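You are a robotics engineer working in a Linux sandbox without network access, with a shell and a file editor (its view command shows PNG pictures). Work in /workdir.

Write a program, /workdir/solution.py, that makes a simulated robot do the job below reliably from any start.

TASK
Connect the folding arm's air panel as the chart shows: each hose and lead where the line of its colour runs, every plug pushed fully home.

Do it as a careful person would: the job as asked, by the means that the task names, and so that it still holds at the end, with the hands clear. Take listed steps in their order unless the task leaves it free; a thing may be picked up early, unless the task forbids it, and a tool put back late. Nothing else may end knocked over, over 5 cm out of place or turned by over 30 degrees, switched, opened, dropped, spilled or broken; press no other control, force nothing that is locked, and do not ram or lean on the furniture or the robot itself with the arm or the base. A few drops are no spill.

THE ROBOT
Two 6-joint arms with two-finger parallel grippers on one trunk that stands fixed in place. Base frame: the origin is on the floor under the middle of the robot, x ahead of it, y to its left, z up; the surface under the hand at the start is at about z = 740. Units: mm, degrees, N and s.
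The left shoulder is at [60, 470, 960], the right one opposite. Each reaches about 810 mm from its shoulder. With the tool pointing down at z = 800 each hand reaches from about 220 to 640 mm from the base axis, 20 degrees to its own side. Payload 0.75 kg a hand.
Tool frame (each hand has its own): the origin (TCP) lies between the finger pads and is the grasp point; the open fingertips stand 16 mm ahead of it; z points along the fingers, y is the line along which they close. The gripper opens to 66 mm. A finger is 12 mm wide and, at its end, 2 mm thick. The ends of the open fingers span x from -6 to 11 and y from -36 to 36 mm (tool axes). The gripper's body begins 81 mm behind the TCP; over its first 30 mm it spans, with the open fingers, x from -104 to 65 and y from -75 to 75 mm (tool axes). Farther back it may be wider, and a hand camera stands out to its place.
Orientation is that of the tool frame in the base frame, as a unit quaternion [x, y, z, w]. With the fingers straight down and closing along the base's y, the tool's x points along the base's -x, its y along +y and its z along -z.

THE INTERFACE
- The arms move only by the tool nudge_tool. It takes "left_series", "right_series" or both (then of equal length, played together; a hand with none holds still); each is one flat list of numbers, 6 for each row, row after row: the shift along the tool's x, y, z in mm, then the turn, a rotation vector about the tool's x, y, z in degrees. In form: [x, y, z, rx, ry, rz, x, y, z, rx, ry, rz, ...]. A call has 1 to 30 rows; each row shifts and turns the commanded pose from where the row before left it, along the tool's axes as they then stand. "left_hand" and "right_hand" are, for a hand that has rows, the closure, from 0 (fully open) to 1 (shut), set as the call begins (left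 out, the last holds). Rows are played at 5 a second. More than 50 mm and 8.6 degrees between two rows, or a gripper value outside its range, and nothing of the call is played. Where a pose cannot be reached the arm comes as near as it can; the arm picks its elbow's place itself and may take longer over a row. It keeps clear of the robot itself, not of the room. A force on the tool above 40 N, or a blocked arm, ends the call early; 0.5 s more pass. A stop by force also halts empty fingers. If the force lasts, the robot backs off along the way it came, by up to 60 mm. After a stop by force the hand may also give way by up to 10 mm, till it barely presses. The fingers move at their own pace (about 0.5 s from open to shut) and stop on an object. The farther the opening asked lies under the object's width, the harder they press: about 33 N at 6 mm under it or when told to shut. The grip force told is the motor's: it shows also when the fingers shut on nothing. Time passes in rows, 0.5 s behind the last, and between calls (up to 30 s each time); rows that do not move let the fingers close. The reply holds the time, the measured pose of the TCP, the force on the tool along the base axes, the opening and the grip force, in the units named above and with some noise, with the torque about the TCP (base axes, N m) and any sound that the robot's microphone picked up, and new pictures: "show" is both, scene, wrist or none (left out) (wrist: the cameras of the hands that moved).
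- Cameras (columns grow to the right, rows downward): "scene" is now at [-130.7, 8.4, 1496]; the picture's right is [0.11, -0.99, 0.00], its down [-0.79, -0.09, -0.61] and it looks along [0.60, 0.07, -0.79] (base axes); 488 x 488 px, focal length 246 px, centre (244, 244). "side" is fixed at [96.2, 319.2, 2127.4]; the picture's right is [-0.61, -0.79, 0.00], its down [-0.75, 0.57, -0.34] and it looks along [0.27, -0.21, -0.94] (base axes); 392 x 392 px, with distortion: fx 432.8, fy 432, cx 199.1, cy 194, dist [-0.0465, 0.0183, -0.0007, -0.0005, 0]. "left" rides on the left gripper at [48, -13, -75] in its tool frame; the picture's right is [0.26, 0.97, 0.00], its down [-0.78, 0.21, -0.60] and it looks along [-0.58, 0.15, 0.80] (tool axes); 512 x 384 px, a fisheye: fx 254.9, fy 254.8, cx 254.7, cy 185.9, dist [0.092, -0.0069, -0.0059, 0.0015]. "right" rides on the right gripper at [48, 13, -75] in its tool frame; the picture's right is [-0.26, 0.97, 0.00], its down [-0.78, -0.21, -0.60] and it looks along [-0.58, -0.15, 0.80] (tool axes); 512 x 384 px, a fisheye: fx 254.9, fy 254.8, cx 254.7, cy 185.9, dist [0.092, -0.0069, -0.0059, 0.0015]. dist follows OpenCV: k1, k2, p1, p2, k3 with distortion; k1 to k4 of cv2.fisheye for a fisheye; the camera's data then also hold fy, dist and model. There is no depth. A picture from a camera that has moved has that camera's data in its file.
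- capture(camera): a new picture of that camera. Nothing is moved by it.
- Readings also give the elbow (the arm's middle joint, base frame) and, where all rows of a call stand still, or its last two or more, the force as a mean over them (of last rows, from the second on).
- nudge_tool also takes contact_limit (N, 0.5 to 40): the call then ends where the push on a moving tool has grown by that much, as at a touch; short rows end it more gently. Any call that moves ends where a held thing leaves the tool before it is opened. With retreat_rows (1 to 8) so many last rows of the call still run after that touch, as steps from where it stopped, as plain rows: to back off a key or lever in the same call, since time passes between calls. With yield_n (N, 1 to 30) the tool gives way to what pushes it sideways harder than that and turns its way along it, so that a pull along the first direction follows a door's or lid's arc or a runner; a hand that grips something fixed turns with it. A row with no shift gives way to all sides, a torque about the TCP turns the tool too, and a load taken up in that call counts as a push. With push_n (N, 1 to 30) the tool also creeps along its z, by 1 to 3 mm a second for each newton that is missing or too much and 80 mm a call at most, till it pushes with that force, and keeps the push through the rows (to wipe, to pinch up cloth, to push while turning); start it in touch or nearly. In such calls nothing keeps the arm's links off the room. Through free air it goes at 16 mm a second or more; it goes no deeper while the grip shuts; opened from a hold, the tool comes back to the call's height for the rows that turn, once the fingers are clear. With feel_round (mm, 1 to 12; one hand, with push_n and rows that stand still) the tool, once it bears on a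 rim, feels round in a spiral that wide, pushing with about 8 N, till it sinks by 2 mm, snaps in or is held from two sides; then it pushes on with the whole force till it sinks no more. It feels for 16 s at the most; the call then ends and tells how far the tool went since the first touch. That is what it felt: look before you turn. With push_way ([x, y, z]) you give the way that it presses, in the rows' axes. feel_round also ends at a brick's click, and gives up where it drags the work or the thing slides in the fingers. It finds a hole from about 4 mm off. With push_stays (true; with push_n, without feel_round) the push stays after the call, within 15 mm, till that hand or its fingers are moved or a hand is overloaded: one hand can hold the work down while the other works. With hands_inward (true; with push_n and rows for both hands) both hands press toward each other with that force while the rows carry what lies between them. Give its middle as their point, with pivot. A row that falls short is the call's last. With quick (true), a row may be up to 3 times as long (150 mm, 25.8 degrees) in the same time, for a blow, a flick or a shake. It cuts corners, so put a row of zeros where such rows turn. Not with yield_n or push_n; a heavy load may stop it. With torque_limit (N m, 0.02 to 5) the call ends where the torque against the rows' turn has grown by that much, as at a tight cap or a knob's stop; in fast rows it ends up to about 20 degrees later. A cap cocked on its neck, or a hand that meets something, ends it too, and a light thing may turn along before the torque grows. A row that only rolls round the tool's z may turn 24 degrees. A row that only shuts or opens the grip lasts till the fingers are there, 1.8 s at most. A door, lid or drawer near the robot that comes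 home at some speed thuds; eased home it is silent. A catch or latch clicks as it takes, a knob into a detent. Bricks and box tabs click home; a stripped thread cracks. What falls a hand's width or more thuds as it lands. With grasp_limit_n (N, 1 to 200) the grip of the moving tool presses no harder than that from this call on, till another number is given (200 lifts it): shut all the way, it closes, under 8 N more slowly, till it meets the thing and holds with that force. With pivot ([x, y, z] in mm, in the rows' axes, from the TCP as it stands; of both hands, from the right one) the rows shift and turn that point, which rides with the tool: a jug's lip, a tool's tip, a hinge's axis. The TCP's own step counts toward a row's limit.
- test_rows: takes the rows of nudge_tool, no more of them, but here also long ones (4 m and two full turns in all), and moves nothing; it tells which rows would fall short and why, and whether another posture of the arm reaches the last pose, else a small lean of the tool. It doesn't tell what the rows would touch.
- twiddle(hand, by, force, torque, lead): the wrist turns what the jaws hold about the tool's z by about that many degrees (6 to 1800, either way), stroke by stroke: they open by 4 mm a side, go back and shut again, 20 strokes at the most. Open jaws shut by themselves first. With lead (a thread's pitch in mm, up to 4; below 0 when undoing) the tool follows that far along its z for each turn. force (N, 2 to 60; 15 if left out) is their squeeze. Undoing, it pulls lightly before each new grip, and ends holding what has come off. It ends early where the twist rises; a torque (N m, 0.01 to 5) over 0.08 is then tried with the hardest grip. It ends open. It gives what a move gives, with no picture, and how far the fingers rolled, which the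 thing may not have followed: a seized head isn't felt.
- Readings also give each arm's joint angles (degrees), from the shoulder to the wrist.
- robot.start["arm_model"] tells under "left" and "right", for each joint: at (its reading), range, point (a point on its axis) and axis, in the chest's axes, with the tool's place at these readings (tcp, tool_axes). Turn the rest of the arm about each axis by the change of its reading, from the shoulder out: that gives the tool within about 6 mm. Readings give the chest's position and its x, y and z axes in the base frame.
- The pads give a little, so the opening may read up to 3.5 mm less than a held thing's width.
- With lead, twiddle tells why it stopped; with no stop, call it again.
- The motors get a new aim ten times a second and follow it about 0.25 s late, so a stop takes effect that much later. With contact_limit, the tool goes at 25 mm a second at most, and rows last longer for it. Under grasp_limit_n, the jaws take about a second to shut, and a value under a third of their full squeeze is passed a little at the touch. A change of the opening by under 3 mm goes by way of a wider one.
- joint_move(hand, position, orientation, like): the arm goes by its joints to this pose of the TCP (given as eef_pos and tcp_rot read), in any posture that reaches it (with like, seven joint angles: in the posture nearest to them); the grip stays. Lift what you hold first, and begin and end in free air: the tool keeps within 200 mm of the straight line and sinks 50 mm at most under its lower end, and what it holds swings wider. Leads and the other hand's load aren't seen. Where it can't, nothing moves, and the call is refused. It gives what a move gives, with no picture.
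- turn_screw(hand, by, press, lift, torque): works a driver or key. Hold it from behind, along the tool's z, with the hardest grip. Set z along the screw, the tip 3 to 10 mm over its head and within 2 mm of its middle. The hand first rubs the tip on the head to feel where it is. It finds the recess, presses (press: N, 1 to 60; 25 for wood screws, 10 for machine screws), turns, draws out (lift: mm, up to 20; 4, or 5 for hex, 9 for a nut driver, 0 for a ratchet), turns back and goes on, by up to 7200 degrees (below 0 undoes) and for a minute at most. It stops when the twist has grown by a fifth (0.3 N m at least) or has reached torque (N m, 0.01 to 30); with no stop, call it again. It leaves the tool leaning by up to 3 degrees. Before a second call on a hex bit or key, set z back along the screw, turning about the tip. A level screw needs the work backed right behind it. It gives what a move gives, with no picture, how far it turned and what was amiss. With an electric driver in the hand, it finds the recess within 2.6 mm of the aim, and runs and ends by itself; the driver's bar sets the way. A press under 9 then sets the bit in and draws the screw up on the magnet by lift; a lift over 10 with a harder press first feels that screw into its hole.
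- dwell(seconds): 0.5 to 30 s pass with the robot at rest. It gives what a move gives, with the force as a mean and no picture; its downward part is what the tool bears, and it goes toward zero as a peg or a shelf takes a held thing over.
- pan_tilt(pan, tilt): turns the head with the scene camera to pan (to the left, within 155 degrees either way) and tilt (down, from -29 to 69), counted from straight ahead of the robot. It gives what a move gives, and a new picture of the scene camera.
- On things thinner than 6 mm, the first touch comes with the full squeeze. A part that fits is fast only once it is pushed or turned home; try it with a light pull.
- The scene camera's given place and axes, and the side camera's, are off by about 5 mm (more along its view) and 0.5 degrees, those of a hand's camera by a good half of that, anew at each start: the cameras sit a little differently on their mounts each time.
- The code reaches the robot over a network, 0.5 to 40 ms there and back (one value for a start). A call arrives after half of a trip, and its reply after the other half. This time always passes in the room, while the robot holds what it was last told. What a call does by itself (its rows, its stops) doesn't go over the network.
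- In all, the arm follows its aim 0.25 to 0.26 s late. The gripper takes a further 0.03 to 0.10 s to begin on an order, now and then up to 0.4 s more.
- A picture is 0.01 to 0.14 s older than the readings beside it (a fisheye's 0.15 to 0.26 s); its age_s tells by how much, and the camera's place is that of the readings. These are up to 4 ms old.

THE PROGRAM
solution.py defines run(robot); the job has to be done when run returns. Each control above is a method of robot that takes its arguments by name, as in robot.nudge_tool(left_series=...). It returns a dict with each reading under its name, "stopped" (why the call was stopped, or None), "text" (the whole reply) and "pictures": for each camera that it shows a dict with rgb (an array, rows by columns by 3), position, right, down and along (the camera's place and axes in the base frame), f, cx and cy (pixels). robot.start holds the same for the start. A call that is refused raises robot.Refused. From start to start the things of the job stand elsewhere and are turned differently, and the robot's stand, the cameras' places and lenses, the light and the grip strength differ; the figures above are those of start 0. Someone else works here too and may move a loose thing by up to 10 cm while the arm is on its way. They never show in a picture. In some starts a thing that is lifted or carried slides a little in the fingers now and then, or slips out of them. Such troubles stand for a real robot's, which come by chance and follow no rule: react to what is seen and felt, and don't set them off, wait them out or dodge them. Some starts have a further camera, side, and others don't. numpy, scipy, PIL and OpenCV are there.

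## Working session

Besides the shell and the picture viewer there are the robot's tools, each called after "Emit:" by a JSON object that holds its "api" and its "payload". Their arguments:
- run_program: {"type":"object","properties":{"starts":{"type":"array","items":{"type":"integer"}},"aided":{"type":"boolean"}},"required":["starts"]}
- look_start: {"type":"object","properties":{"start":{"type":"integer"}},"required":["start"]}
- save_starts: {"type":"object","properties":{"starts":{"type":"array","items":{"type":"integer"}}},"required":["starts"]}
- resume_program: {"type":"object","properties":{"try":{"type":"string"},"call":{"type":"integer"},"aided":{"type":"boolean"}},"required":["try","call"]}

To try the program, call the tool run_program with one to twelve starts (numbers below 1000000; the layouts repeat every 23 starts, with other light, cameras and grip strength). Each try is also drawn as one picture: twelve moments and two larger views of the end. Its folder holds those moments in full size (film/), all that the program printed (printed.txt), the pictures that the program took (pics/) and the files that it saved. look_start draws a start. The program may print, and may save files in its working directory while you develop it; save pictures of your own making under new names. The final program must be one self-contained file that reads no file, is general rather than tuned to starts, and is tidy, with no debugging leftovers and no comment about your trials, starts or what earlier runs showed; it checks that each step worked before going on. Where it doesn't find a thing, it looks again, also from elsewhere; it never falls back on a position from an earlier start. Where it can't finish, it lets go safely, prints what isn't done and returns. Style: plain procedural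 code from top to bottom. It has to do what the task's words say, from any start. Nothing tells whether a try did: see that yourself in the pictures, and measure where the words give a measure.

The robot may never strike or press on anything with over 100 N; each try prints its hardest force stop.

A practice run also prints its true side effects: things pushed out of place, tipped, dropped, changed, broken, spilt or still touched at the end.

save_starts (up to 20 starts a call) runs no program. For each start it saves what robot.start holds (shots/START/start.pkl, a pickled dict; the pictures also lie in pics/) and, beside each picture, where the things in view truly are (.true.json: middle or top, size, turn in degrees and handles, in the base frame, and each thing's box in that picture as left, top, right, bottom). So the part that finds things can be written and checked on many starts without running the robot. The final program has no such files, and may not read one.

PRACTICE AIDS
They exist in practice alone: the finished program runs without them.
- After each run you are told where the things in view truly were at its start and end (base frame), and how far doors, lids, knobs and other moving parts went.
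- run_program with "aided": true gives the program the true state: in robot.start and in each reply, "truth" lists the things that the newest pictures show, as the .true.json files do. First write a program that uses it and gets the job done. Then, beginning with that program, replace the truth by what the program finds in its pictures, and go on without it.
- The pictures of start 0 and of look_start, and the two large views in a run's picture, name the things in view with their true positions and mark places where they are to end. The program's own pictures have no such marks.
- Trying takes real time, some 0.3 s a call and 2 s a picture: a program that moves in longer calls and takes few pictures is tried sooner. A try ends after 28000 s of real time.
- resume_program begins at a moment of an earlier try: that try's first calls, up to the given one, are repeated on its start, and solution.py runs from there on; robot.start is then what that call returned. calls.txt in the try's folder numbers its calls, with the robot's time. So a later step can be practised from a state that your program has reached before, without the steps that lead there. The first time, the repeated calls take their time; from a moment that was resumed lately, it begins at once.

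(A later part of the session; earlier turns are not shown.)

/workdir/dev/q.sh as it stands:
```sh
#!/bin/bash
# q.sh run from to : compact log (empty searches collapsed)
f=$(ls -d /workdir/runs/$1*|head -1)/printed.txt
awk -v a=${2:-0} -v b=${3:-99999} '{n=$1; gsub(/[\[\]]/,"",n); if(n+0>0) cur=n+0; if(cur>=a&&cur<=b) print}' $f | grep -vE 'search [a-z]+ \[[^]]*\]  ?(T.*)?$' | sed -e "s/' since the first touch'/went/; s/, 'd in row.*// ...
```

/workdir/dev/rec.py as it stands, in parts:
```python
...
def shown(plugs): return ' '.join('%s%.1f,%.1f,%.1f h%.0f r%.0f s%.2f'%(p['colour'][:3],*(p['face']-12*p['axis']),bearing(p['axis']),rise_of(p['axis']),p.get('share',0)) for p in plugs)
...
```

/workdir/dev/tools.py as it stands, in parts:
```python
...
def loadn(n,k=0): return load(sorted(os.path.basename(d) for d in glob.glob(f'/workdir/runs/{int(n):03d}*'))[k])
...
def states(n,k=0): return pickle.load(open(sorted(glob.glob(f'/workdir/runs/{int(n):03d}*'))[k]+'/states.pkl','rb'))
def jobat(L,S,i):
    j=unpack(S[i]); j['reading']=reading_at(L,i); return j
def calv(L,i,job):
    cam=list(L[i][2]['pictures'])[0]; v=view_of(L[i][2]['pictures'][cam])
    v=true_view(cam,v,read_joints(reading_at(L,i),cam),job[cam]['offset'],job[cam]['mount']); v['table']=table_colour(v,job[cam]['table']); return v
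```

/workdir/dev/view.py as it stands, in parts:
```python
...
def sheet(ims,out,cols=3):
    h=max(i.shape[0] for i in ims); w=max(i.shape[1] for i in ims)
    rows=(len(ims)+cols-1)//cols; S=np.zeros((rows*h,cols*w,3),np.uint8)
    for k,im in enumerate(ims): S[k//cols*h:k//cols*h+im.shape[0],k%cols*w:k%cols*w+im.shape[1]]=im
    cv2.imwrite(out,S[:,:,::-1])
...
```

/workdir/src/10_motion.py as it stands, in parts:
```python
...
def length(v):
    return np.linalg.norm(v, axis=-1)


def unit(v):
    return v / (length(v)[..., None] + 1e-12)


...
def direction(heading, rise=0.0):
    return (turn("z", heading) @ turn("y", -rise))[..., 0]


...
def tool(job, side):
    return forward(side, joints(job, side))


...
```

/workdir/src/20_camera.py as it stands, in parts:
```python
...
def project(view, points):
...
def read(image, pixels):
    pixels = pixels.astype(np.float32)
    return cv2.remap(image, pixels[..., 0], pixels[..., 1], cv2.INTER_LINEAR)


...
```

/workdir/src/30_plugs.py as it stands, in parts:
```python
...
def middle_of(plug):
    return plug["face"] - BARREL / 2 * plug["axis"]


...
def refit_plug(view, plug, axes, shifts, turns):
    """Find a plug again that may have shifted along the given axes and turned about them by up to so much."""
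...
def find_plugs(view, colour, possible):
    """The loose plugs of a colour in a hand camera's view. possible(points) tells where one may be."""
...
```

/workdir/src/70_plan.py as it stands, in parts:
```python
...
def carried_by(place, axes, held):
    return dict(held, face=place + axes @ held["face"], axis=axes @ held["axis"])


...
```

```bash
cd /workdir/dev; python3 view.py 012_start0 141,149,154,160,165,182,185,241,264 3 0.9; cd ..; for s in 0 3 15; do echo == $s; dev/q.sh 012_start$s 0 2000 120 | grep -E 'PLAN|proud|search black' | sed 's/r0 s0.00//; s/False//' | awk '{k=$2" "$3; if(k==last&&$2=="search") next; last=k; print}' | cut -c1-112 | head -70; done
```

```text
== 0
47 PLAN yellow SW 7.2 left (0, 0, 35) ('yel571.0,378.3,746.5 h-60 ', (0, 0, 45)) t 74.4
76 proud -0.9 snap F[-9. 5. 11.] T580,193,798/1 T703,353,747/90
81 PLAN yellow HOME 6.4 left (0, 0, 45)  t 117.8
141 PLAN yellow HOME 17.4 left (0, -22, 20) ('yel631.9,360.5,746.5 h15 ', (0, 0, 45)) t 196.6
165 PLAN yellow HOME 13.9 left (0, -12, 20) ('yel631.9,360.5,746.5 h15 ', (0, 0, 45)) t 233.9
199 PLAN yellow HOME 14.0 left (0, -12, 20) ('yel631.9,360.5,746.5 h15 ', (0, 0, 45)) t 277.9
226 PLAN yellow HOME 14.2 left (0, -12, 20) ('yel631.9,360.5,746.5 h15 ', (0, 0, 45)) t 315.0
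246 PLAN yellow HOME 13.7 left (0, -12, 20) ('yel631.9,360.5,746.5 h15 ', (0, 0, 45)) t 346.4
269 PLAN yellow HOME 14.7 left (0, -12, 20) ('yel631.9,360.5,746.5 h15 ', (0, 0, 45)) t 380.7
293 PLAN green B 4.0 right (0, 0, 45)  t 417.5
318 proud -7.5 F[ 6. 8. -1.] T355,-98,748/90 T459,29,801/7
324 PLAN green UP 14.9 left (0, 22, 5) ('gre329.5,-1.9,747.5 h-105 ', (0, 0, 45)) t 458.6
345 PLAN green UP 23.2 left (0, 22, 5) ('gre329.5,-1.9,747.5 h-105 ', (0, 0, 45)) t 488.9
370 PLAN green UP 10.1 left (0, 0, 5) ('gre329.5,38.1,747.5 h-105 ', (0, 0, 45)) t 528.1
400 proud -0.4 snap F[-12. 10. 6.] T581,136,796/2 T459,26,801/2
407 PLAN red DOWN 13.8 left (0, 0, 5) ('red591.9,360.5,747.5 h15 ', (0, 0, 45)) t 573.5
411 PLAN red DOWN 16.1 left (0, 0, 5) ('red591.9,360.5,747.5 h15 ', (0, 0, 45)) t 579.4
428 PLAN red DOWN 21.8 left (0, 0, 5) ('red591.9,360.5,747.5 h15 ', (0, 0, 45)) t 596.8
460 proud -0.5 snap F[-12. 5. 10.] T580,250,796/0 T526,348,749/81
465 PLAN red A 9.1 left (0, 0, 5) ('red571.7,401.0,747.5 h30 ', (0, 0, 45)) t 644.6
494 PLAN red A 8.5 left (0, 0, 5) ('red531.7,381.0,747.5 h30 ', (0, 0, 45)) t 683.5
576 PLAN red A 2.5 left (0, 0, 45)  t 777.5
608 proud -0.5 snap F[-8. 8. 8.] T580,250,796/0 T458,74,796/1
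615 search black [ 585. -197. 740.] bla584.8,-194.8,747.7 h107 r-0 s1.00 bla630.5,-181.3,747.4 h106 r-0 s0.95 T5
615 PLAN black ARM 5.9 right (0, -12, 39)  t 826.3
628 search black [ 585. -197. 740.] bla584.5,-194.5,747.4 h107 r-0 s1.00 bla629.7,-181.0,747.8 h107 r-0 s0.97 T5
628 PLAN black ARM 14.0 right (0, -12, 39)  t 844.4
639 search black [ 585. -196. 740.] bla584.5,-195.1,748.1 h107 r-0 s1.00 bla630.2,-180.9,747.5 h108 r-0 s0.97 T5
639 PLAN black ARM 14.1 right (0, -22, 20) ('bla590.5,-258.1,746.5 h75 ', (0, 0, 45)) t 861.9
657 search black [ 631. -183. 740.] bla585.1,-195.5,747.7 h106 r-0 s1.00 bla633.5,-181.8,747.9 h105 r-0 s0.97 T5
657 PLAN black ARM 22.0 right (0, -22, 20) ('bla590.5,-258.1,746.5 h75 ', (0, 0, 45)) t 885.7
679 search black [ 590. -260. 740.] bla571.4,-236.5,747.3 h61 r-0 s1.00 bla588.1,-259.5,747.9 h75 r-0 s0.82 T579
679 PLAN black ARM 3.0 right (0, 0, 45)  t 917.7
683 search black [ 588. -261. 740.] bla571.1,-236.7,747.6 h62 r-0 s1.00 bla587.8,-260.0,748.3 h75 r-0 s0.85 T579
683 PLAN black ARM 3.1 right (0, 0, 45)  t 929.9
694 search black [ 570. -238. 740.] bla571.9,-236.5,747.4 h61 r-0 s1.00 bla609.9,-265.8,747.5 h62 r-0 s0.97 T579
694 PLAN black ARM 3.2 right (0, 0, 45)  t 949.4
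705 search black [ 609. -268. 740.] bla570.5,-236.2,746.1 h62 r-0 s1.00 bla608.4,-265.7,746.1 h62 r-0 s1.00 T579
705 PLAN black ARM 11.3 right (0, 0, 45)  t 968.8
767 PLAN blue OUT 1.3 left (0, 0, 45)  t 1054.2
787 proud -0.2 snap F[-6. 5. 6.] T336,293,748/90 T458,200,796/1
792 PLAN blue P 3.5 left (0, 12, 45)  t 1085.1
807 PLAN blue P 11.7 left (0, 12, 45)  t 1101.4
831 proud 4.7 F[ 1. -3. 1.] T461,122,800/8 T458,200,796/0
840 proud -0.9 F[-6. 6. 3.] T462,119,800/13 T458,200,796/0
== 3
47 PLAN yellow SW 7.7 left (0, 22, 39)  t 74.3
99 proud -2.9 F[-10. 4. 10.] T584,130,799/40 T625,206,751/90
128 PLAN yellow HOME 24.7 left (0, -22, 35) ('yel631.9,320.5,746.5 h15 ', (0, 0, 39)) t 169.8
196 PLAN green B 1.8 right (0, 0, 45)  t 274.3
216 proud 0.3 snap F[-11. -13. 5.] T394,-170,748/90 T459,-24,796/2
221 PLAN green UP 24.5 right (0, 0, 5) ('gre288.0,0.0,747.5 h180 ', None) t 306.1
243 PLAN green UP 10.7 left (0, 0, 5) ('gre329.5,-1.9,747.5 h-105 ', (0, 0, 45)) t 335.8
264 PLAN green UP 11.0 left (0, 0, 5) ('gre329.5,-21.9,747.5 h-105 ', (0, 0, 45)) t 368.4
286 PLAN green UP 12.0 left (0, 12, 5) ('gre329.5,38.1,747.5 h-105 ', (0, 0, 45)) t 408.1
305 PLAN green UP 19.7 left (0, 12, 5) ('gre329.5,18.1,747.5 h-105 ', (0, 0, 45)) t 437.4
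396 PLAN red DOWN 2.0 left (0, 0, 45)  t 583.1
418 proud 0.9 snap F[-12. 7. 8.] T581,199,796/3 T562,266,748/90
423 PLAN red A 10.8 left (0, 0, 5) ('red531.7,341.0,747.5 h30 ', (0, 0, 45)) t 619.6
462 proud -0.3 snap F[-2. 3. 7.] T580,200,796/1 T458,24,796/0
469 search black [ 629. -211. 740.] bla626.9,-210.9,747.1 h89 r-0 s1.00 bla578.9,-210.7,747.3 h90 r-0 s1.00 T576
469 PLAN black ARM 3.3 right (0, 0, 45)  t 680.5
480 search black [ 579. -213. 740.] bla577.2,-211.6,747.0 h89 r-0 s1.00 bla624.7,-212.1,747.3 h90 r-0 s0.95 T576
480 PLAN black ARM 5.2 right (0, -12, 45)  t 699.5
491 search black [ 625. -214. 740.] bla577.8,-211.6,746.8 h90 r-0 s1.00 bla625.3,-212.1,747.4 h90 r-0 s1.00 T576
491 PLAN black ARM 11.4 right (0, 0, 45)  t 717.8
502 search black [ 578. -214. 740.] bla575.9,-212.4,747.0 h89 r-0 s1.00 bla623.3,-212.9,747.3 h89 r-0 s0.97 T576
502 PLAN black ARM 13.0 right (0, -12, 45)  t 737.3
515 search black [ 623. -215. 740.] bla577.8,-211.4,746.6 h90 r-0 s1.00 bla625.4,-212.0,746.9 h90 r-0 s1.00 T576
567 PLAN blue OUT 1.5 left (0, 0, 45)  t 830.0
588 proud -0.5 snap F[-7. 8. 7.] T392,308,748/90 T459,150,796/2
593 PLAN blue P 8.3 left (0, 0, 5) ('blu350.0,262.0,747.5 h90 ', (0, 0, 45)) t 864.9
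623 proud 3.7 F[-5. 3. 1.] T461,71,799/9 T458,150,796/1
632 proud 1.4 F[-3. 1. 5.] T461,69,799/13 T458,150,796/1
643 proud -11.7 F[0. 2. 4.] T459,69,799/9 T458,150,796/2
== 15
47 PLAN yellow SW 10.0 left (0, 0, 35) ('yel591.0,218.3,746.5 h-60 ', (0, 0, 45)) t 74.1
116 PLAN yellow SW 3.7 left (0, 0, 45)  t 167.2
183 PLAN yellow SW 5.6 left (0, -12, 45)  t 247.5
241 PLAN yellow SW 10.9 left (0, -12, 20) ('yel571.7,261.0,746.5 h30 ', (0, 0, 45)) t 318.9
311 PLAN yellow SW 3.4 left (0, 0, 45)  t 404.6
369 PLAN yellow SW 5.3 left (0, -12, 45)  t 475.8
409 proud -8.1 F[-6. 3. 8.] T588,23,795/71 T669,177,747/90
414 PLAN yellow HOME 42.7 left (180, -22, 5) ('yel328.1,-0.5,746.5 h-165 ', None) t 527.0
422 PLAN yellow HOME 50.9 left (180, -22, 5) ('yel328.1,-0.5,746.5 h-165 ', None) t 538.7
428 PLAN green B 1.5 right (0, 0, 45)  t 550.4
454 proud 0.1 snap F[-9. -6. 5.] T362,-238,748/90 T458,-124,796/1
459 PLAN green UP 7.0 right (0, -12, 39)  t 589.1
502 proud 7.6 F[-1. 2. -2.] T582,-11,802/8 T458,-124,796/0
513 proud 11.1 F[-1. 0. 0.] T594,1,809/22 T458,-124,796/0
524 proud -1.9 F[-5. -2. 1.] T597,-13,812/11 T458,-124,796/0
532 PLAN red DOWN 9.2 left (0, 0, 5) ('red551.7,261.0,747.5 h30 ', (0, 0, 45)) t 667.0
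600 PLAN red DOWN 2.6 left (0, 0, 45)  t 751.7
622 proud 4.0 F[-6. 5. 1.] T581,97,799/10 T456,189,748/90
633 proud 3.0 F[2. 1. 2.] T583,98,798/12 T477,174,748/90
643 proud 0.8 F[-4. 5. 4.] T584,97,799/13 T477,174,748/90
652 PLAN red DOWN 13.3 left (0, 12, 5) ('red571.9,220.5,747.5 h15 ', (0, 0, 45)) t 809.0
677 PLAN red DOWN 9.1 left (0, 0, 5) ('red511.7,241.0,747.5 h30 ', (0, 0, 45)) t 845.1
744 PLAN red DOWN 7.8 left (0, 0, 5) ('red491.9,220.5,747.5 h15 ', (0, 0, 45)) t 929.7
820 PLAN red DOWN 3.5 left (0, -12, 45)  t 1022.3
880 PLAN red DOWN 3.7 left (0, -12, 45)  t 1094.9
913 proud -17.8 F[-2. -0. 11.] T580,100,796/1 T590,75,808/26
962 search black [ 593. -332. 740.] bla593.7,-328.6,746.3 h102 r0 s1.00 bla547.5,-339.0,746.3 h103 r0 s1.00 T554
962 PLAN black ARM 2.9 right (0, 0, 45)  t 1208.7
984 proud 0.4 snap F[-18. -8. 11.] T581,-195,798/2 T609,-251,752/64
1001 search black [ 420. -210. 740.] bla597.2,-257.8,753.0 h-164 r39 s0.70 T581,-195,798/2 T609,-251,752/64
1033 PLAN blue OUT 1.7 left (0, 0, 45)  t 1300.3
1055 proud 0.3 snap F[-8. 7. 10.] T458,50,796/1 T445,186,748/88
1060 PLAN blue P 9.5 left (0, 0, 5) ('blu471.9,200.5,747.5 h15 ', (0, 0, 45)) t 1333.8
1092 proud 3.9 F[-2. 3. 5.] T458,50,796/1 T461,-29,799/10
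1101 proud 4.4 F[ 2. -5. 1.] T458,50,796/1 T459,-32,801/11
1112 proud -2.1 F[0. 0. 4.] T458,50,796/1 T462,-36,801/26
```

View /workdir/v/s.png

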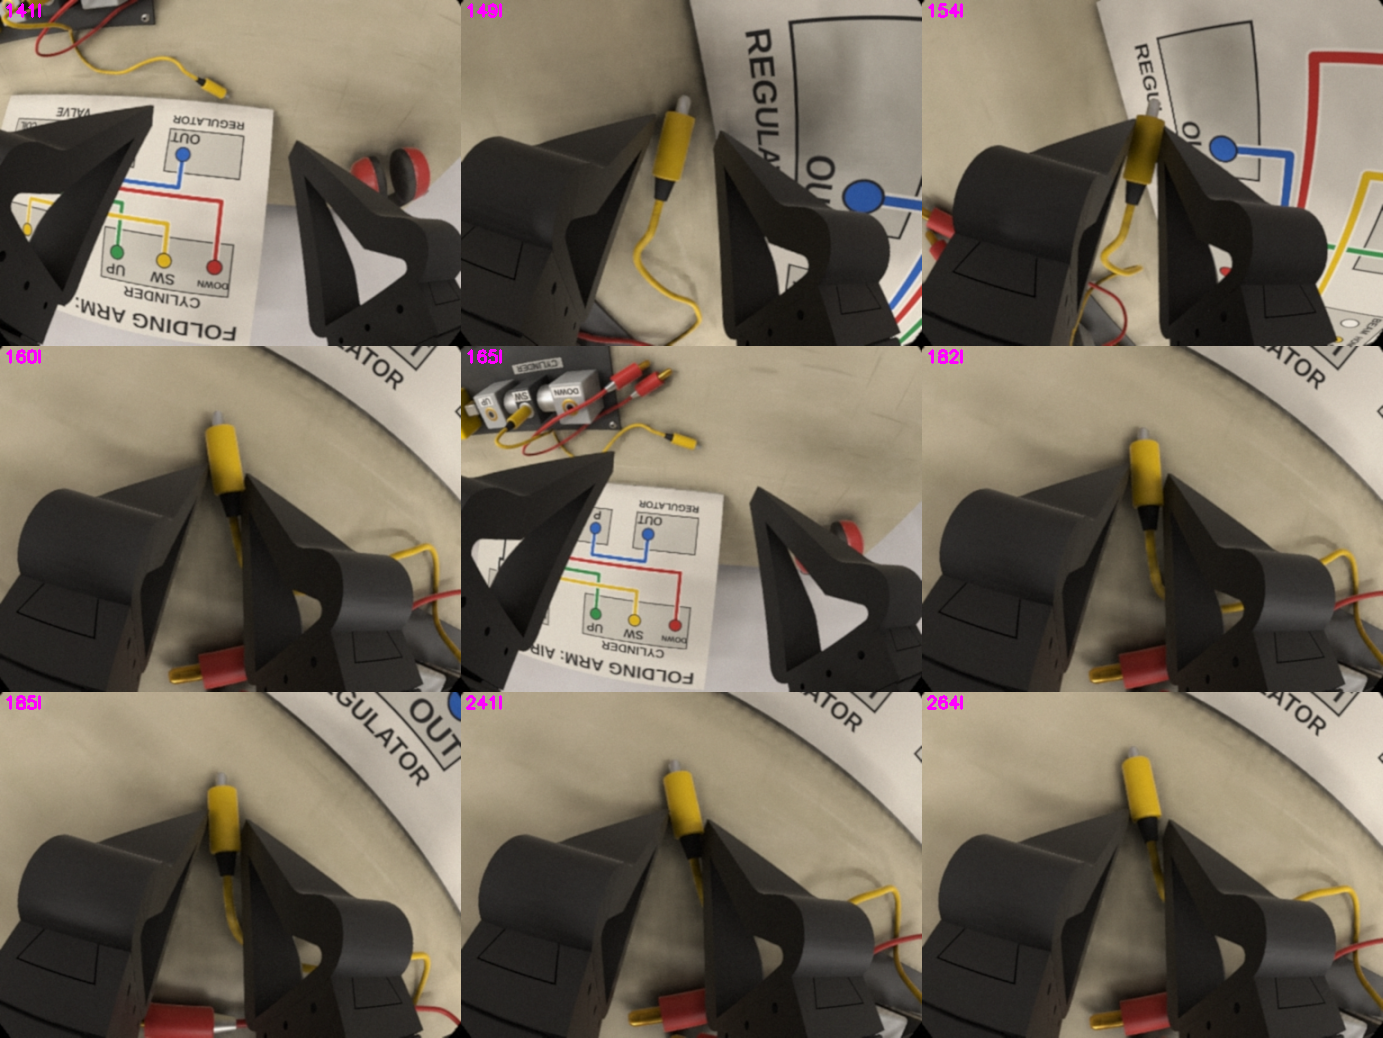

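```bash
cd /workdir; dev/q.sh 012_start3 469 479 130; dev/q.sh 012_start0 615 627 130;  dev/q.sh 012_start15 962 1001 130| grep -v press; echo; dev/q.sh 012_start15 47 182 120 | grep -E 'PLAN|dab|touched|grip|set down' | head -32; python3 dev/view.py 012_start3 473,475,477,484,486,488 3 0.8; cp v/s.png v/s2.png;  python3 dev/view.py 012_start15 966,968,971,974,976,978,980,984,1001 3 0.8
```

```text
469 search black [ 629. -211. 740.] bla626.9,-210.9,747.1 h89 r-0 s1.00 bla578.9,-210.7,747.3 h90 r-0 s1.00 T576,-214,746/90 T624,
469 PLAN black ARM 3.3 right (0, 0, 45) False t 680.5
471 near bla578.6,-206.4,745.6 h90 r-0 s0.85
473 over bla579.2,-207.0,746.0 h90 r-0 s0.60
475 close bla580.5,-208.1,749.0 h98 r-0 s0.23 off [-0.4 -1.4 1.9] z 753.9 F[-14. -4. 10.]
615 search black [ 585. -197. 740.] bla584.8,-194.8,747.7 h107 r-0 s1.00 bla630.5,-181.3,747.4 h106 r-0 s0.95 T594,-192,746/90 T64
615 PLAN black ARM 5.9 right (0, -12, 39) False t 826.3
617 near bla587.2,-191.6,747.8 h106 r-0 s0.75
619 over bla588.5,-191.2,746.4 h107 r-1 s0.68
621 close bla588.7,-191.4,746.0 h114 r-1 s0.33 off [ 0.6 -0.5 -3.9] z 757.3 F[-15. -6. 10.]
623 close bla588.1,-192.0,746.4 h108 r-1 s0.10 off [-0.9 4.6 -3.4] z 757.1 F[-18. -6. 13.]
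962 search black [ 593. -332. 740.] bla593.7,-328.6,746.3 h102 r0 s1.00 bla547.5,-339.0,746.3 h103 r0 s1.00 T554,-337,746/90 T601,
962 PLAN black ARM 2.9 right (0, 0, 45) False t 1208.7
964 near bla547.0,-335.6,745.4 h103 r0 s0.57
968 over bla546.1,-335.2,742.8 h103 r0 s0.57
970 close bla550.1,-334.8,744.4 h103 r0 s0.47 off [ 0.7 -2.6 -1.1] z 752.3 F[-14. -3. 10.]
971 grip 11.5 along 25.8 perp -7.9 y 0.0 a 45.3 F[-10. -2. 10.]
973 held along 25.6 perp -8.2 y -1.4 a 45.2 [1.5, 7] 0.55
973 plug in ARM right cost 0.6 76.0
975 held along 24.5 perp -9.7 y 0.3 a 45.3 [1.5, 7] 0.65
975 socket [-1.2 -1.3 -2.6] 6 True
977 held along 24.9 perp -10.4 y 0.5 a 45.3 [1.5, 7] 0.6
977 socket [-1.7 -1.1 -3. ] 6 True
980 dab [-0.5 -0.6 1.5] T579,-197,810/2 T607,-251,752/64
981 dabbed [ 0.7 0.7 -4.6] F[-13. -6. 9.] T580,-196,804/1 T608,-251,752/64
 [982] None {'heard': 'snap'}
984 held along 24.2 perp -8.2 y 1.0 a 45.2 [0.5, 7] 0.3
984 proud 0.4 snap F[-18. -8. 11.] T581,-195,798/2 T609,-251,752/64
1001 search black [ 420. -210. 740.] bla597.2,-257.8,753.0 h-164 r39 s0.70 T581,-195,798/2 T609,-251,752/64

47 PLAN yellow SW 10.0 left (0, 0, 35) ('yel591.0,218.3,746.5 h-60 r0 s0.00', (0, 0, 45)) t 74.1
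54 grip 11.8 along 22.7 perp -5.5 y -0.0 a 54.9 F[-8. 3. 4.]
59 set down [ 1.5 -0.8 1.7] F[-9. 3. 7.] T596,220,747/91 T636,224,747/90
63 grip 11.5 along 26.6 perp -5.0 y 0.0 a 45.1 F[ 2. -1. 3.]
73 dab [-0.7 -0.1 1.2] T579,43,809/2 T745,104,746/90
74 dabbed [ 1.2 -1.5 -2.3] F[-11. 7. 8.] T581,42,806/3 T745,104,746/90
75 touched [-0.1 -0. 8.4]
79 dab [-0.1 0.1 1.9] T580,42,810/3 T745,104,746/90
80 dabbed [ 0.2 -0.9 -2.8] F[-13. 10. 8.] T581,41,805/5 T745,104,746/90
81 touched [-1.4 2.1 8.7]
85 dab [-0. 1.1 3.8] T582,40,810/6 T744,104,747/90
86 dabbed [ 0.1 -0.5 -1.9] F[-15. 11. 9.] T582,39,805/11 T745,104,747/90
87 touched [-0.5 0.2 8.6]
91 dab [ 0.7 -0.2 2.9] T583,38,808/11 T744,104,746/90
92 dabbed [ 1.1 -0.1 0.4] F[-3. 6. 10.] T584,38,806/11 T744,104,746/90
93 touched [ 3.1 -4. 8.3]
97 dab [-0.9 0.8 0.1] T580,43,808/14 T744,104,747/90
98 dabbed [ 0.8 -1.9 -2.2] F[ 1. -1. 5.] T581,40,806/13 T745,104,747/90
99 touched [ 0.7 -0.9 8.4]
103 dab [-0.1 0.6 3.5] T581,42,811/13 T745,104,746/90
104 dabbed [ 0.5 -1.6 -2.7] F[-11. 9. 8.] T582,39,805/10 T745,104,746/90
105 touched [-0.3 -0.3 8.5]
111 set down [ 1.6 -0.3 1.9] F[-8. 1. 6.] T596,220,749/101 T742,112,747/90
116 PLAN yellow SW 3.7 left (0, 0, 45) False t 167.2
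131 grip 10.9 along 21.8 perp -10.8 y -0.0 a 44.6 F[-9. 7. 13.]
140 dab [-0.1 0.4 1.2] T580,44,810/5 T674,174,747/90
141 dabbed [ 0.6 -1.8 -3.3] F[-11. 5. 6.] T581,42,805/3 T674,174,747/90
142 touched [ 0.9 -1.9 9.7]
146 dab [ 1.2 -0.1 2.7] T581,44,808/2 T674,174,747/90
147 dabbed [ 1.4 -2.6 -0.9] F[ 1. -0. 6.] T582,41,805/7 T674,174,747/90
148 touched [-1.4 2.4 8.9]
152 dab [-1.1 0.9 2. ] T582,39,808/1 T673,174,747/90
```

View /workdir/v/s.png

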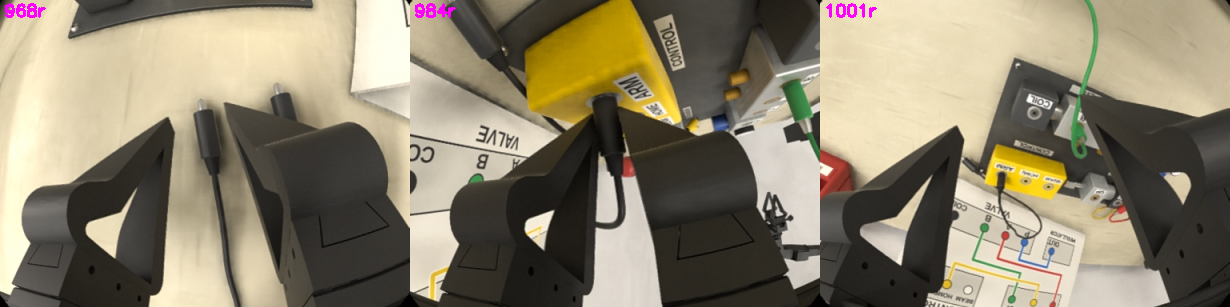

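```bash
cd /workdir/dev; cat > t19.py <<'E'
from tools import *
ims=[]
for k,i,col,g in ((0,798,'blue',None),(0,88,'yellow',None),(0,300,'green',None),(0,619,'black',None),(0,818,'blue',1),(0,91,'yellow',1),(1,973,'black',1)):
    L=loadn(12,k); S=states(12,k); job=jobat(L,S,i); v=calv(L,i,job); side=list(L[i][2]['pictures'])[0]
    pl,ax=tool(job,side)
    if g: p=carried_by(pl,ax,{'colour':col,'face':np.array([12.,0,22.5]),'axis':unit(np.array([1.,0,1]))}); p=refit_plug(v,p,np.eye(3),np.array([4,4,3]),np.array([1,1,6]))
    else:
        P=find_plugs(v,col,lambda p:length(p-pl)<50)
        p=P[0] if P else refit_plug(v,{'colour':col,'face':np.array([585,-180,746.5]),'axis':direction(107.)},np.eye(3),np.array([7,7,1]),np.array([1,1,6]))
    print(i,shown([p]))
    a=p['axis']; c=unit(np.cross(a,middle_of(p)-v['position']))
    t,s=np.meshgrid(np.arange(20,-50,-0.07),np.arange(-10,10,0.1))
    im=read(v['image'],project(v,p['face']+t[...,None]*a+s[...,None]*c))
    im=np.uint8(np.clip((im/255)**0.7*255,0,255)).copy()
    for m in range(-45,20,5): cv2.line(im,(int((20-m)/0.07),0),(int((20-m)/0.07),14 if m else 30),(255,0,255),1)
    for m in range(-8,9,1): cv2.line(im,(0,int((m+10)/0.1)),(10 if m%5 else 25,int((m+10)/0.1)),(255,0,255),1)
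    e=v['position']-middle_of(p); print(' elev',np.degrees(np.arcsin(unit(e)@a)).round(1),length(e).round())
    ims.append(im)
sheet(ims,'/workdir/v/s.png',1)
E
python3 t19.py
```

```text
798 blu588.5,-191.5,746.5 h107 r0 s0.00
 elev 77.0 559.0
88 yel588.5,-191.5,746.5 h107 r0 s0.00
 elev 62.6 566.0
300 gre588.5,-191.5,746.5 h107 r0 s0.00
 elev 15.1 239.0
619 bla588.5,-191.2,746.5 h107 r-0 s0.68
 elev -9.5 121.0
818 blu336.0,300.9,820.1 h-179 r1 s0.60
 elev -16.0 101.0
91 yel699.9,348.5,813.5 h8 r-0 s0.60
 elev -14.8 98.0
973 bla546.0,-336.7,812.4 h103 r-1 s0.55
 elev -15.7 102.0
```

View /workdir/v/s.png

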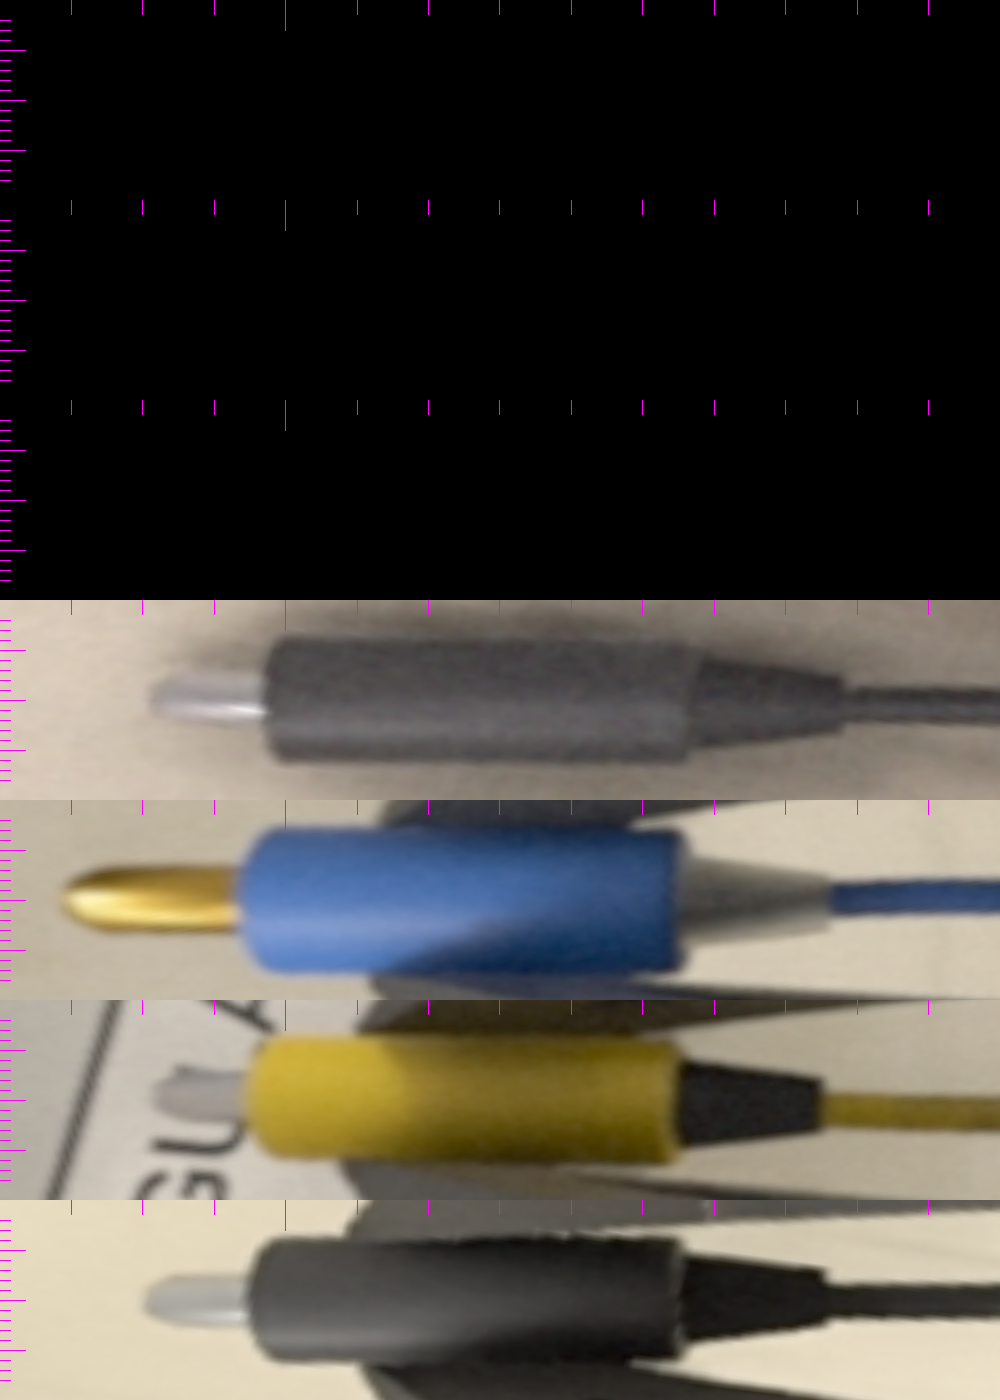

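```bash
cd /workdir; ls; ls dev src runs; wc -l src/*; cat dev/b.sh; cat src/00* src/10*
```

```text
__pycache__
dev
old
pics
runs
shots
solution.py
src
start0
v
dev:
a1.py
a2.py
a3.py
b.sh
ba0.py
cal.py
cal2.py
cam.py
col.py
crop.py
e1.py
ed.py
ex1.py
ex2.py
ex3.py
ex4.py
ex5.py
ex6.py
exl.py
exlib.py
jm.py
lay.py
p.sh
pan.py
q.sh
rec.py
t1.py
t10.py
t11.py
t12.py
t13.py
t14.py
t15.py
t16.py
t17.py
t18.py
t19.py
t2.py
t3.py
t4.py
t5.py
t6.py
t7.py
t8.py
t9.py
tools.py
view.py

runs:
003_start0
004_start0
005_start0
006_start0
007_start0
008_start0
009_start0
010_start0
011_start0
011_start3
012_start0
012_start15
012_start3

src:
10_motion.py
20_camera.py
30_plugs.py
40_panel.py
50_room.py
60_survey.py
70_plan.py
80_handle.py
90_job.py
  236 src/10_motion.py
  104 src/20_camera.py
  163 src/30_plugs.py
  123 src/40_panel.py
   72 src/50_room.py
  136 src/60_survey.py
  118 src/70_plan.py
  195 src/80_handle.py
   94 src/90_job.py
 1241 total
#!/bin/bash
# build: b.sh [extra python appended]   |  b.sh final
cd /workdir
if [ "$1" = final ]; then cat src/*.py | grep -vE '^\s*say(_if)?\(' > solution.py; else cat src/*.py dev/rec.py > solution.py; echo -e "$1" >> solution.py; fi
python3 -m py_compile solution.py && wc -l solution.py
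"""Connect the folding arm's air panel: both plugs of five hoses and leads, each pushed home in its socket.

The hands' cameras first measure the panel and, by its sockets, the errors of the arms. Each plug is then gripped
aslant, rolled upright and pushed into its socket. A plug that no arm can take that way is first laid down anew.
"""
import cv2
import numpy as np
from scipy import ndimage
from scipy.optimize import least_squares
from scipy.spatial.transform import Rotation

# The lines of the chart, in the order of work: the back row first, so that no plug stands in the hand's way.
WIRING = {"yellow": ("SW", "HOME"), "green": ("B", "UP"), "red": ("DOWN", "A"), "black": ("ARM", "COIL"),
          "blue": ("OUT", "P")}
UP = np.array([0.0, 0.0, 1.0])
LEVEL = np.array([1.0, 1.0, 0.0])
TABLE_Z = 740.0


# ---------------------------------------------------------------- geometry

def length(v):
    return np.linalg.norm(v, axis=-1)


def unit(v):
    return v / (length(v)[..., None] + 1e-12)


def turn(axis, degrees):
    i, j = {"x": (1, 2), "y": (2, 0), "z": (0, 1)}[axis]
    angle = np.radians(degrees)
    matrix = np.zeros(np.shape(angle) + (3, 3)) + np.eye(3)
    matrix[..., i, i] = matrix[..., j, j] = np.cos(angle)
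    matrix[..., j, i], matrix[..., i, j] = np.sin(angle), -np.sin(angle)
    return matrix


def spin(vector):
    return Rotation.from_rotvec(vector, degrees=True).as_matrix()


def spin_of(matrix):
    return Rotation.from_matrix(matrix).as_rotvec(degrees=True)


def bearing(v):
    return np.degrees(np.arctan2(v[..., 1], v[..., 0]))


def rise_of(v):
    return np.degrees(np.arctan2(v[..., 2], length(v[..., :2])))


def direction(heading, rise=0.0):
    return (turn("z", heading) @ turn("y", -rise))[..., 0]


def leaning(heading, lean):
    """Tool axes for fingers that point down and lean toward a heading, with the camera below them."""
    return turn("z", heading) @ turn("y", 180 - lean)


def lattice(*ticks):
    return [a.ravel() for a in np.meshgrid(*ticks, indexing="ij")]


# ---------------------------------------------------------------- arms

SIGN = {"left": -1, "right": 1}
UPPER_ARM, FOREARM, HAND = np.array([59.55, 0.0, 300.0]), 300.0, 199.7
TOOL_AT_ZERO = turn("y", 90)
# What is used of each joint's range: clear of the stops, of the stretched elbow and of the straight wrist.
JOINT_RANGE = np.array([[-120, -90, 28, -168, 14, -168], [120, 65, 165, 168, 119, 168]])
PARKED = np.array([0.0, -15.0, 118.0, 0.0, 77.0, 0.0])
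LEARNING = np.array([0.4, 0.7, 0.6, 0.3, 0.4, 0.3])


def shoulder(side):
    return np.array([60.0, -470.0 * SIGN[side], 960.0])


def forward(side, q):
    waist, lift, elbow, roll, pitch, twist = np.moveaxis(q, -1, 0)
    upper = turn("z", SIGN[side] * waist) @ turn("y", lift)
    fore = upper @ turn("y", elbow - 90)
    axes = fore @ turn("x", SIGN[side] * roll) @ turn("y", pitch) @ turn("x", SIGN[side] * twist) @ TOOL_AT_ZERO
    return shoulder(side) + upper @ UPPER_ARM + FOREARM * fore[..., 0] + HAND * axes[..., 2], axes


def inverse(side, place, axes):
    """Joint angles for tool poses. Out of reach, the arm comes out stretched."""
    wrist = place - HAND * axes[..., 2] - shoulder(side)
    upper = length(UPPER_ARM)
    span = np.clip(length(wrist), 50, upper + FOREARM - 0.01)
    upper_rise = rise_of(wrist) + np.degrees(np.arccos((upper**2 + span**2 - FOREARM**2) / (2 * upper * span)))
    fore_rise = rise_of(wrist) - np.degrees(np.arccos((FOREARM**2 + span**2 - upper**2) / (2 * FOREARM * span)))
    lift = rise_of(UPPER_ARM) - upper_rise
    m = turn("y", fore_rise) @ turn("z", -bearing(wrist)) @ axes @ TOOL_AT_ZERO.T
    roll = np.degrees(np.arctan2(m[..., 1, 0], -m[..., 2, 0]))
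    pitch = np.degrees(np.arccos(np.clip(m[..., 0, 0], -1, 1)))
    twist = np.degrees(np.arctan2(m[..., 0, 1], m[..., 0, 2]))
    s = SIGN[side]
    return np.stack([s * bearing(wrist), lift, 90 - fore_rise - lift, s * roll, pitch, s * twist], -1)


def strain(q):
    """How awkward postures are: near 0 in the middle of the joints' ranges, infinite outside them."""
    margin = np.minimum(q - JOINT_RANGE[0], JOINT_RANGE[1] - q)
    return np.where(margin.min(-1) > 0, 3 * np.exp(-np.abs(margin) / 10).sum(-1), np.inf)


def nudged(side, q, place, count=6):
    """The posture near q that brings the tool to a place close by, with only its first joints."""
    slopes = (forward(side, q + 0.01 * np.eye(6)[:count])[0] - forward(side, q)[0]) / 0.01
    change = slopes @ np.linalg.solve(slopes.T @ slopes + 2 * np.eye(3), place - forward(side, q)[0])
    return q + np.pad(change, (0, 6 - count))


def read_joints(reading, side):
    """The joint readings, sharpened by the finer reading of the tool's place."""
    return nudged(side, np.delete(reading[side + "_joint angles"], 2), np.array(reading[side + "_eef_pos"]))


def joints(job, side):
    """The true joint angles: the readings with the offsets that the calibration found."""
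    return read_joints(job["reading"], side) + job[side]["offset"]


def tool(job, side):
    return forward(side, joints(job, side))


def opening(job, side):
    return job["reading"][side + "_opening"]


def play(job, side, rows, **options):
    """Play rows on one hand. Gives the reason of a stop, or None."""
    arm = job[side]
    reading = job["reading"] = job["robot"].nudge_tool(
        **{side + "_series": np.ravel(rows).tolist(), side + "_hand": float(1 - arm["width"] / 66)}, **options)
    job["heard"] += str(reading.get("heard", ""))
    stop = reading["stopped"] or next((name for name in reading if "out of reach" in name), None)
    if stop:
        arm.update(aim=read_joints(reading, side), sure=False)
    return stop


def send(job, side, aims, still=1):
    """Play aims for the joint readings as rows of the tool."""
    postures = [job[side]["aim"]]
    for aim in aims + aims[-1:] * still:
        (p0, r0), (p1, r1) = forward(side, postures[-1]), forward(side, aim)
        parts = int(max(length(p1 - p0) / 42, length(spin_of(r0.T @ r1)) / 7.6,
                        np.abs(aim - postures[-1]).max() / 8)) + 1
        postures += list(np.linspace(postures[-1], aim, parts + 1)[1:])
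    places, axes = forward(side, np.array(postures))
    rows = [np.r_[(places[k + 1] - places[k]) @ axes[k], spin_of(axes[k].T @ axes[k + 1])]
            for k in range(len(postures) - 1)]
    for first in range(0, len(rows), 30):
        job[side]["aim"] = postures[:first + 31][-1]
        stop = play(job, side, rows[first:first + 30])
        if stop:
            return stop
    return None


def leads(job, side, q):
    """How far the aim must lie from a posture to overcome weight and friction: for falling and for growing angles."""
    place, axes = forward(side, q)
    reach = length((place - HAND * axes[:, 2] - shoulder(side)) * LEVEL)
    return job[side]["learnt"] + [[-0.17, -0.75 - reach / 330, -0.8, -0.3, -0.4, -0.3],
                                  [0.17, -0.2, 0.1, 0.3, 0.1, 0.3]]


def follow(job, side, path, learn=False):
    """Move through postures. With learn, the leads are corrected by what is missing at the end."""
    arm = job[side]
    last = joints(job, side)
    lead = np.clip(arm["aim"] + arm["offset"] - last, *leads(job, side, last))
    way, aims = np.zeros(6), []
    for q in path:
        moving = np.abs(q - last) > 0.04
        way, last = np.where(moving, np.sign(q - last), way), np.where(moving, q, last)
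        aims.append(q + np.select([way < 0, way > 0], leads(job, side, q), lead) - arm["offset"])
    stop = send(job, side, aims)
    if learn and not stop:
        missing = np.clip(path[-1] - joints(job, side), -0.6, 0.6)
        arm["learnt"] = np.clip(arm["learnt"] + LEARNING * missing * [way < 0, way > 0], -0.9, 0.9)
    return stop


def slide(job, side, place, axes, step=16, learn=False):
    """Move the tool along a straight line."""
    q, (p0, r0) = joints(job, side), tool(job, side)
    swing = spin_of(r0.T @ axes)
    count = int(max(length(place - p0) / step, length(swing) / 6)) + 1
    shares = np.linspace(0, 1, count + 1)[1:, None]
    path = inverse(side, p0 + shares * (place - p0), r0 @ spin(shares * swing))
    if np.abs(np.diff(np.vstack([q, path]), axis=0)).max() > 40:
        return "out of reach"
    return follow(job, side, list(path), learn)


def settle(job, side, place, axes, within):
    """Bring the tool to a pose in free air, correcting it till it is so near."""
    for _ in range(3):
        stop = slide(job, side, place, axes, learn=True)
        if stop or length(tool(job, side)[0] - place) < within:
            break
    say_if(length(tool(job, side)[0] - place) > within, "  settle", tool(job, side)[0] - place)
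    return stop


def lift(job, side, height):
    place, axes = tool(job, side)
    return slide(job, side, place + height * UP, axes, step=22)


def grip(job, side, width):
    job[side]["width"] = width
    return play(job, side, np.zeros((3, 6)))


def take_aim(job, side, q):
    """Go to a posture in free air by the joints, after which the arm's aim is known exactly. Tells whether it could."""
    aim = q - job[side]["offset"] + leads(job, side, q).mean(0)
    place, axes = forward(side, aim)
    try:
        job["reading"] = job["robot"].joint_move(hand=side, position=place.tolist(), like=np.insert(aim, 2, 0).tolist(),
                                                 orientation=Rotation.from_matrix(axes).as_quat().tolist())
    except job["robot"].Refused:
        return False
    job[side].update(aim=aim, sure=not job["reading"]["stopped"])
    return Truecat: 'src/00*': No such file or directory
```

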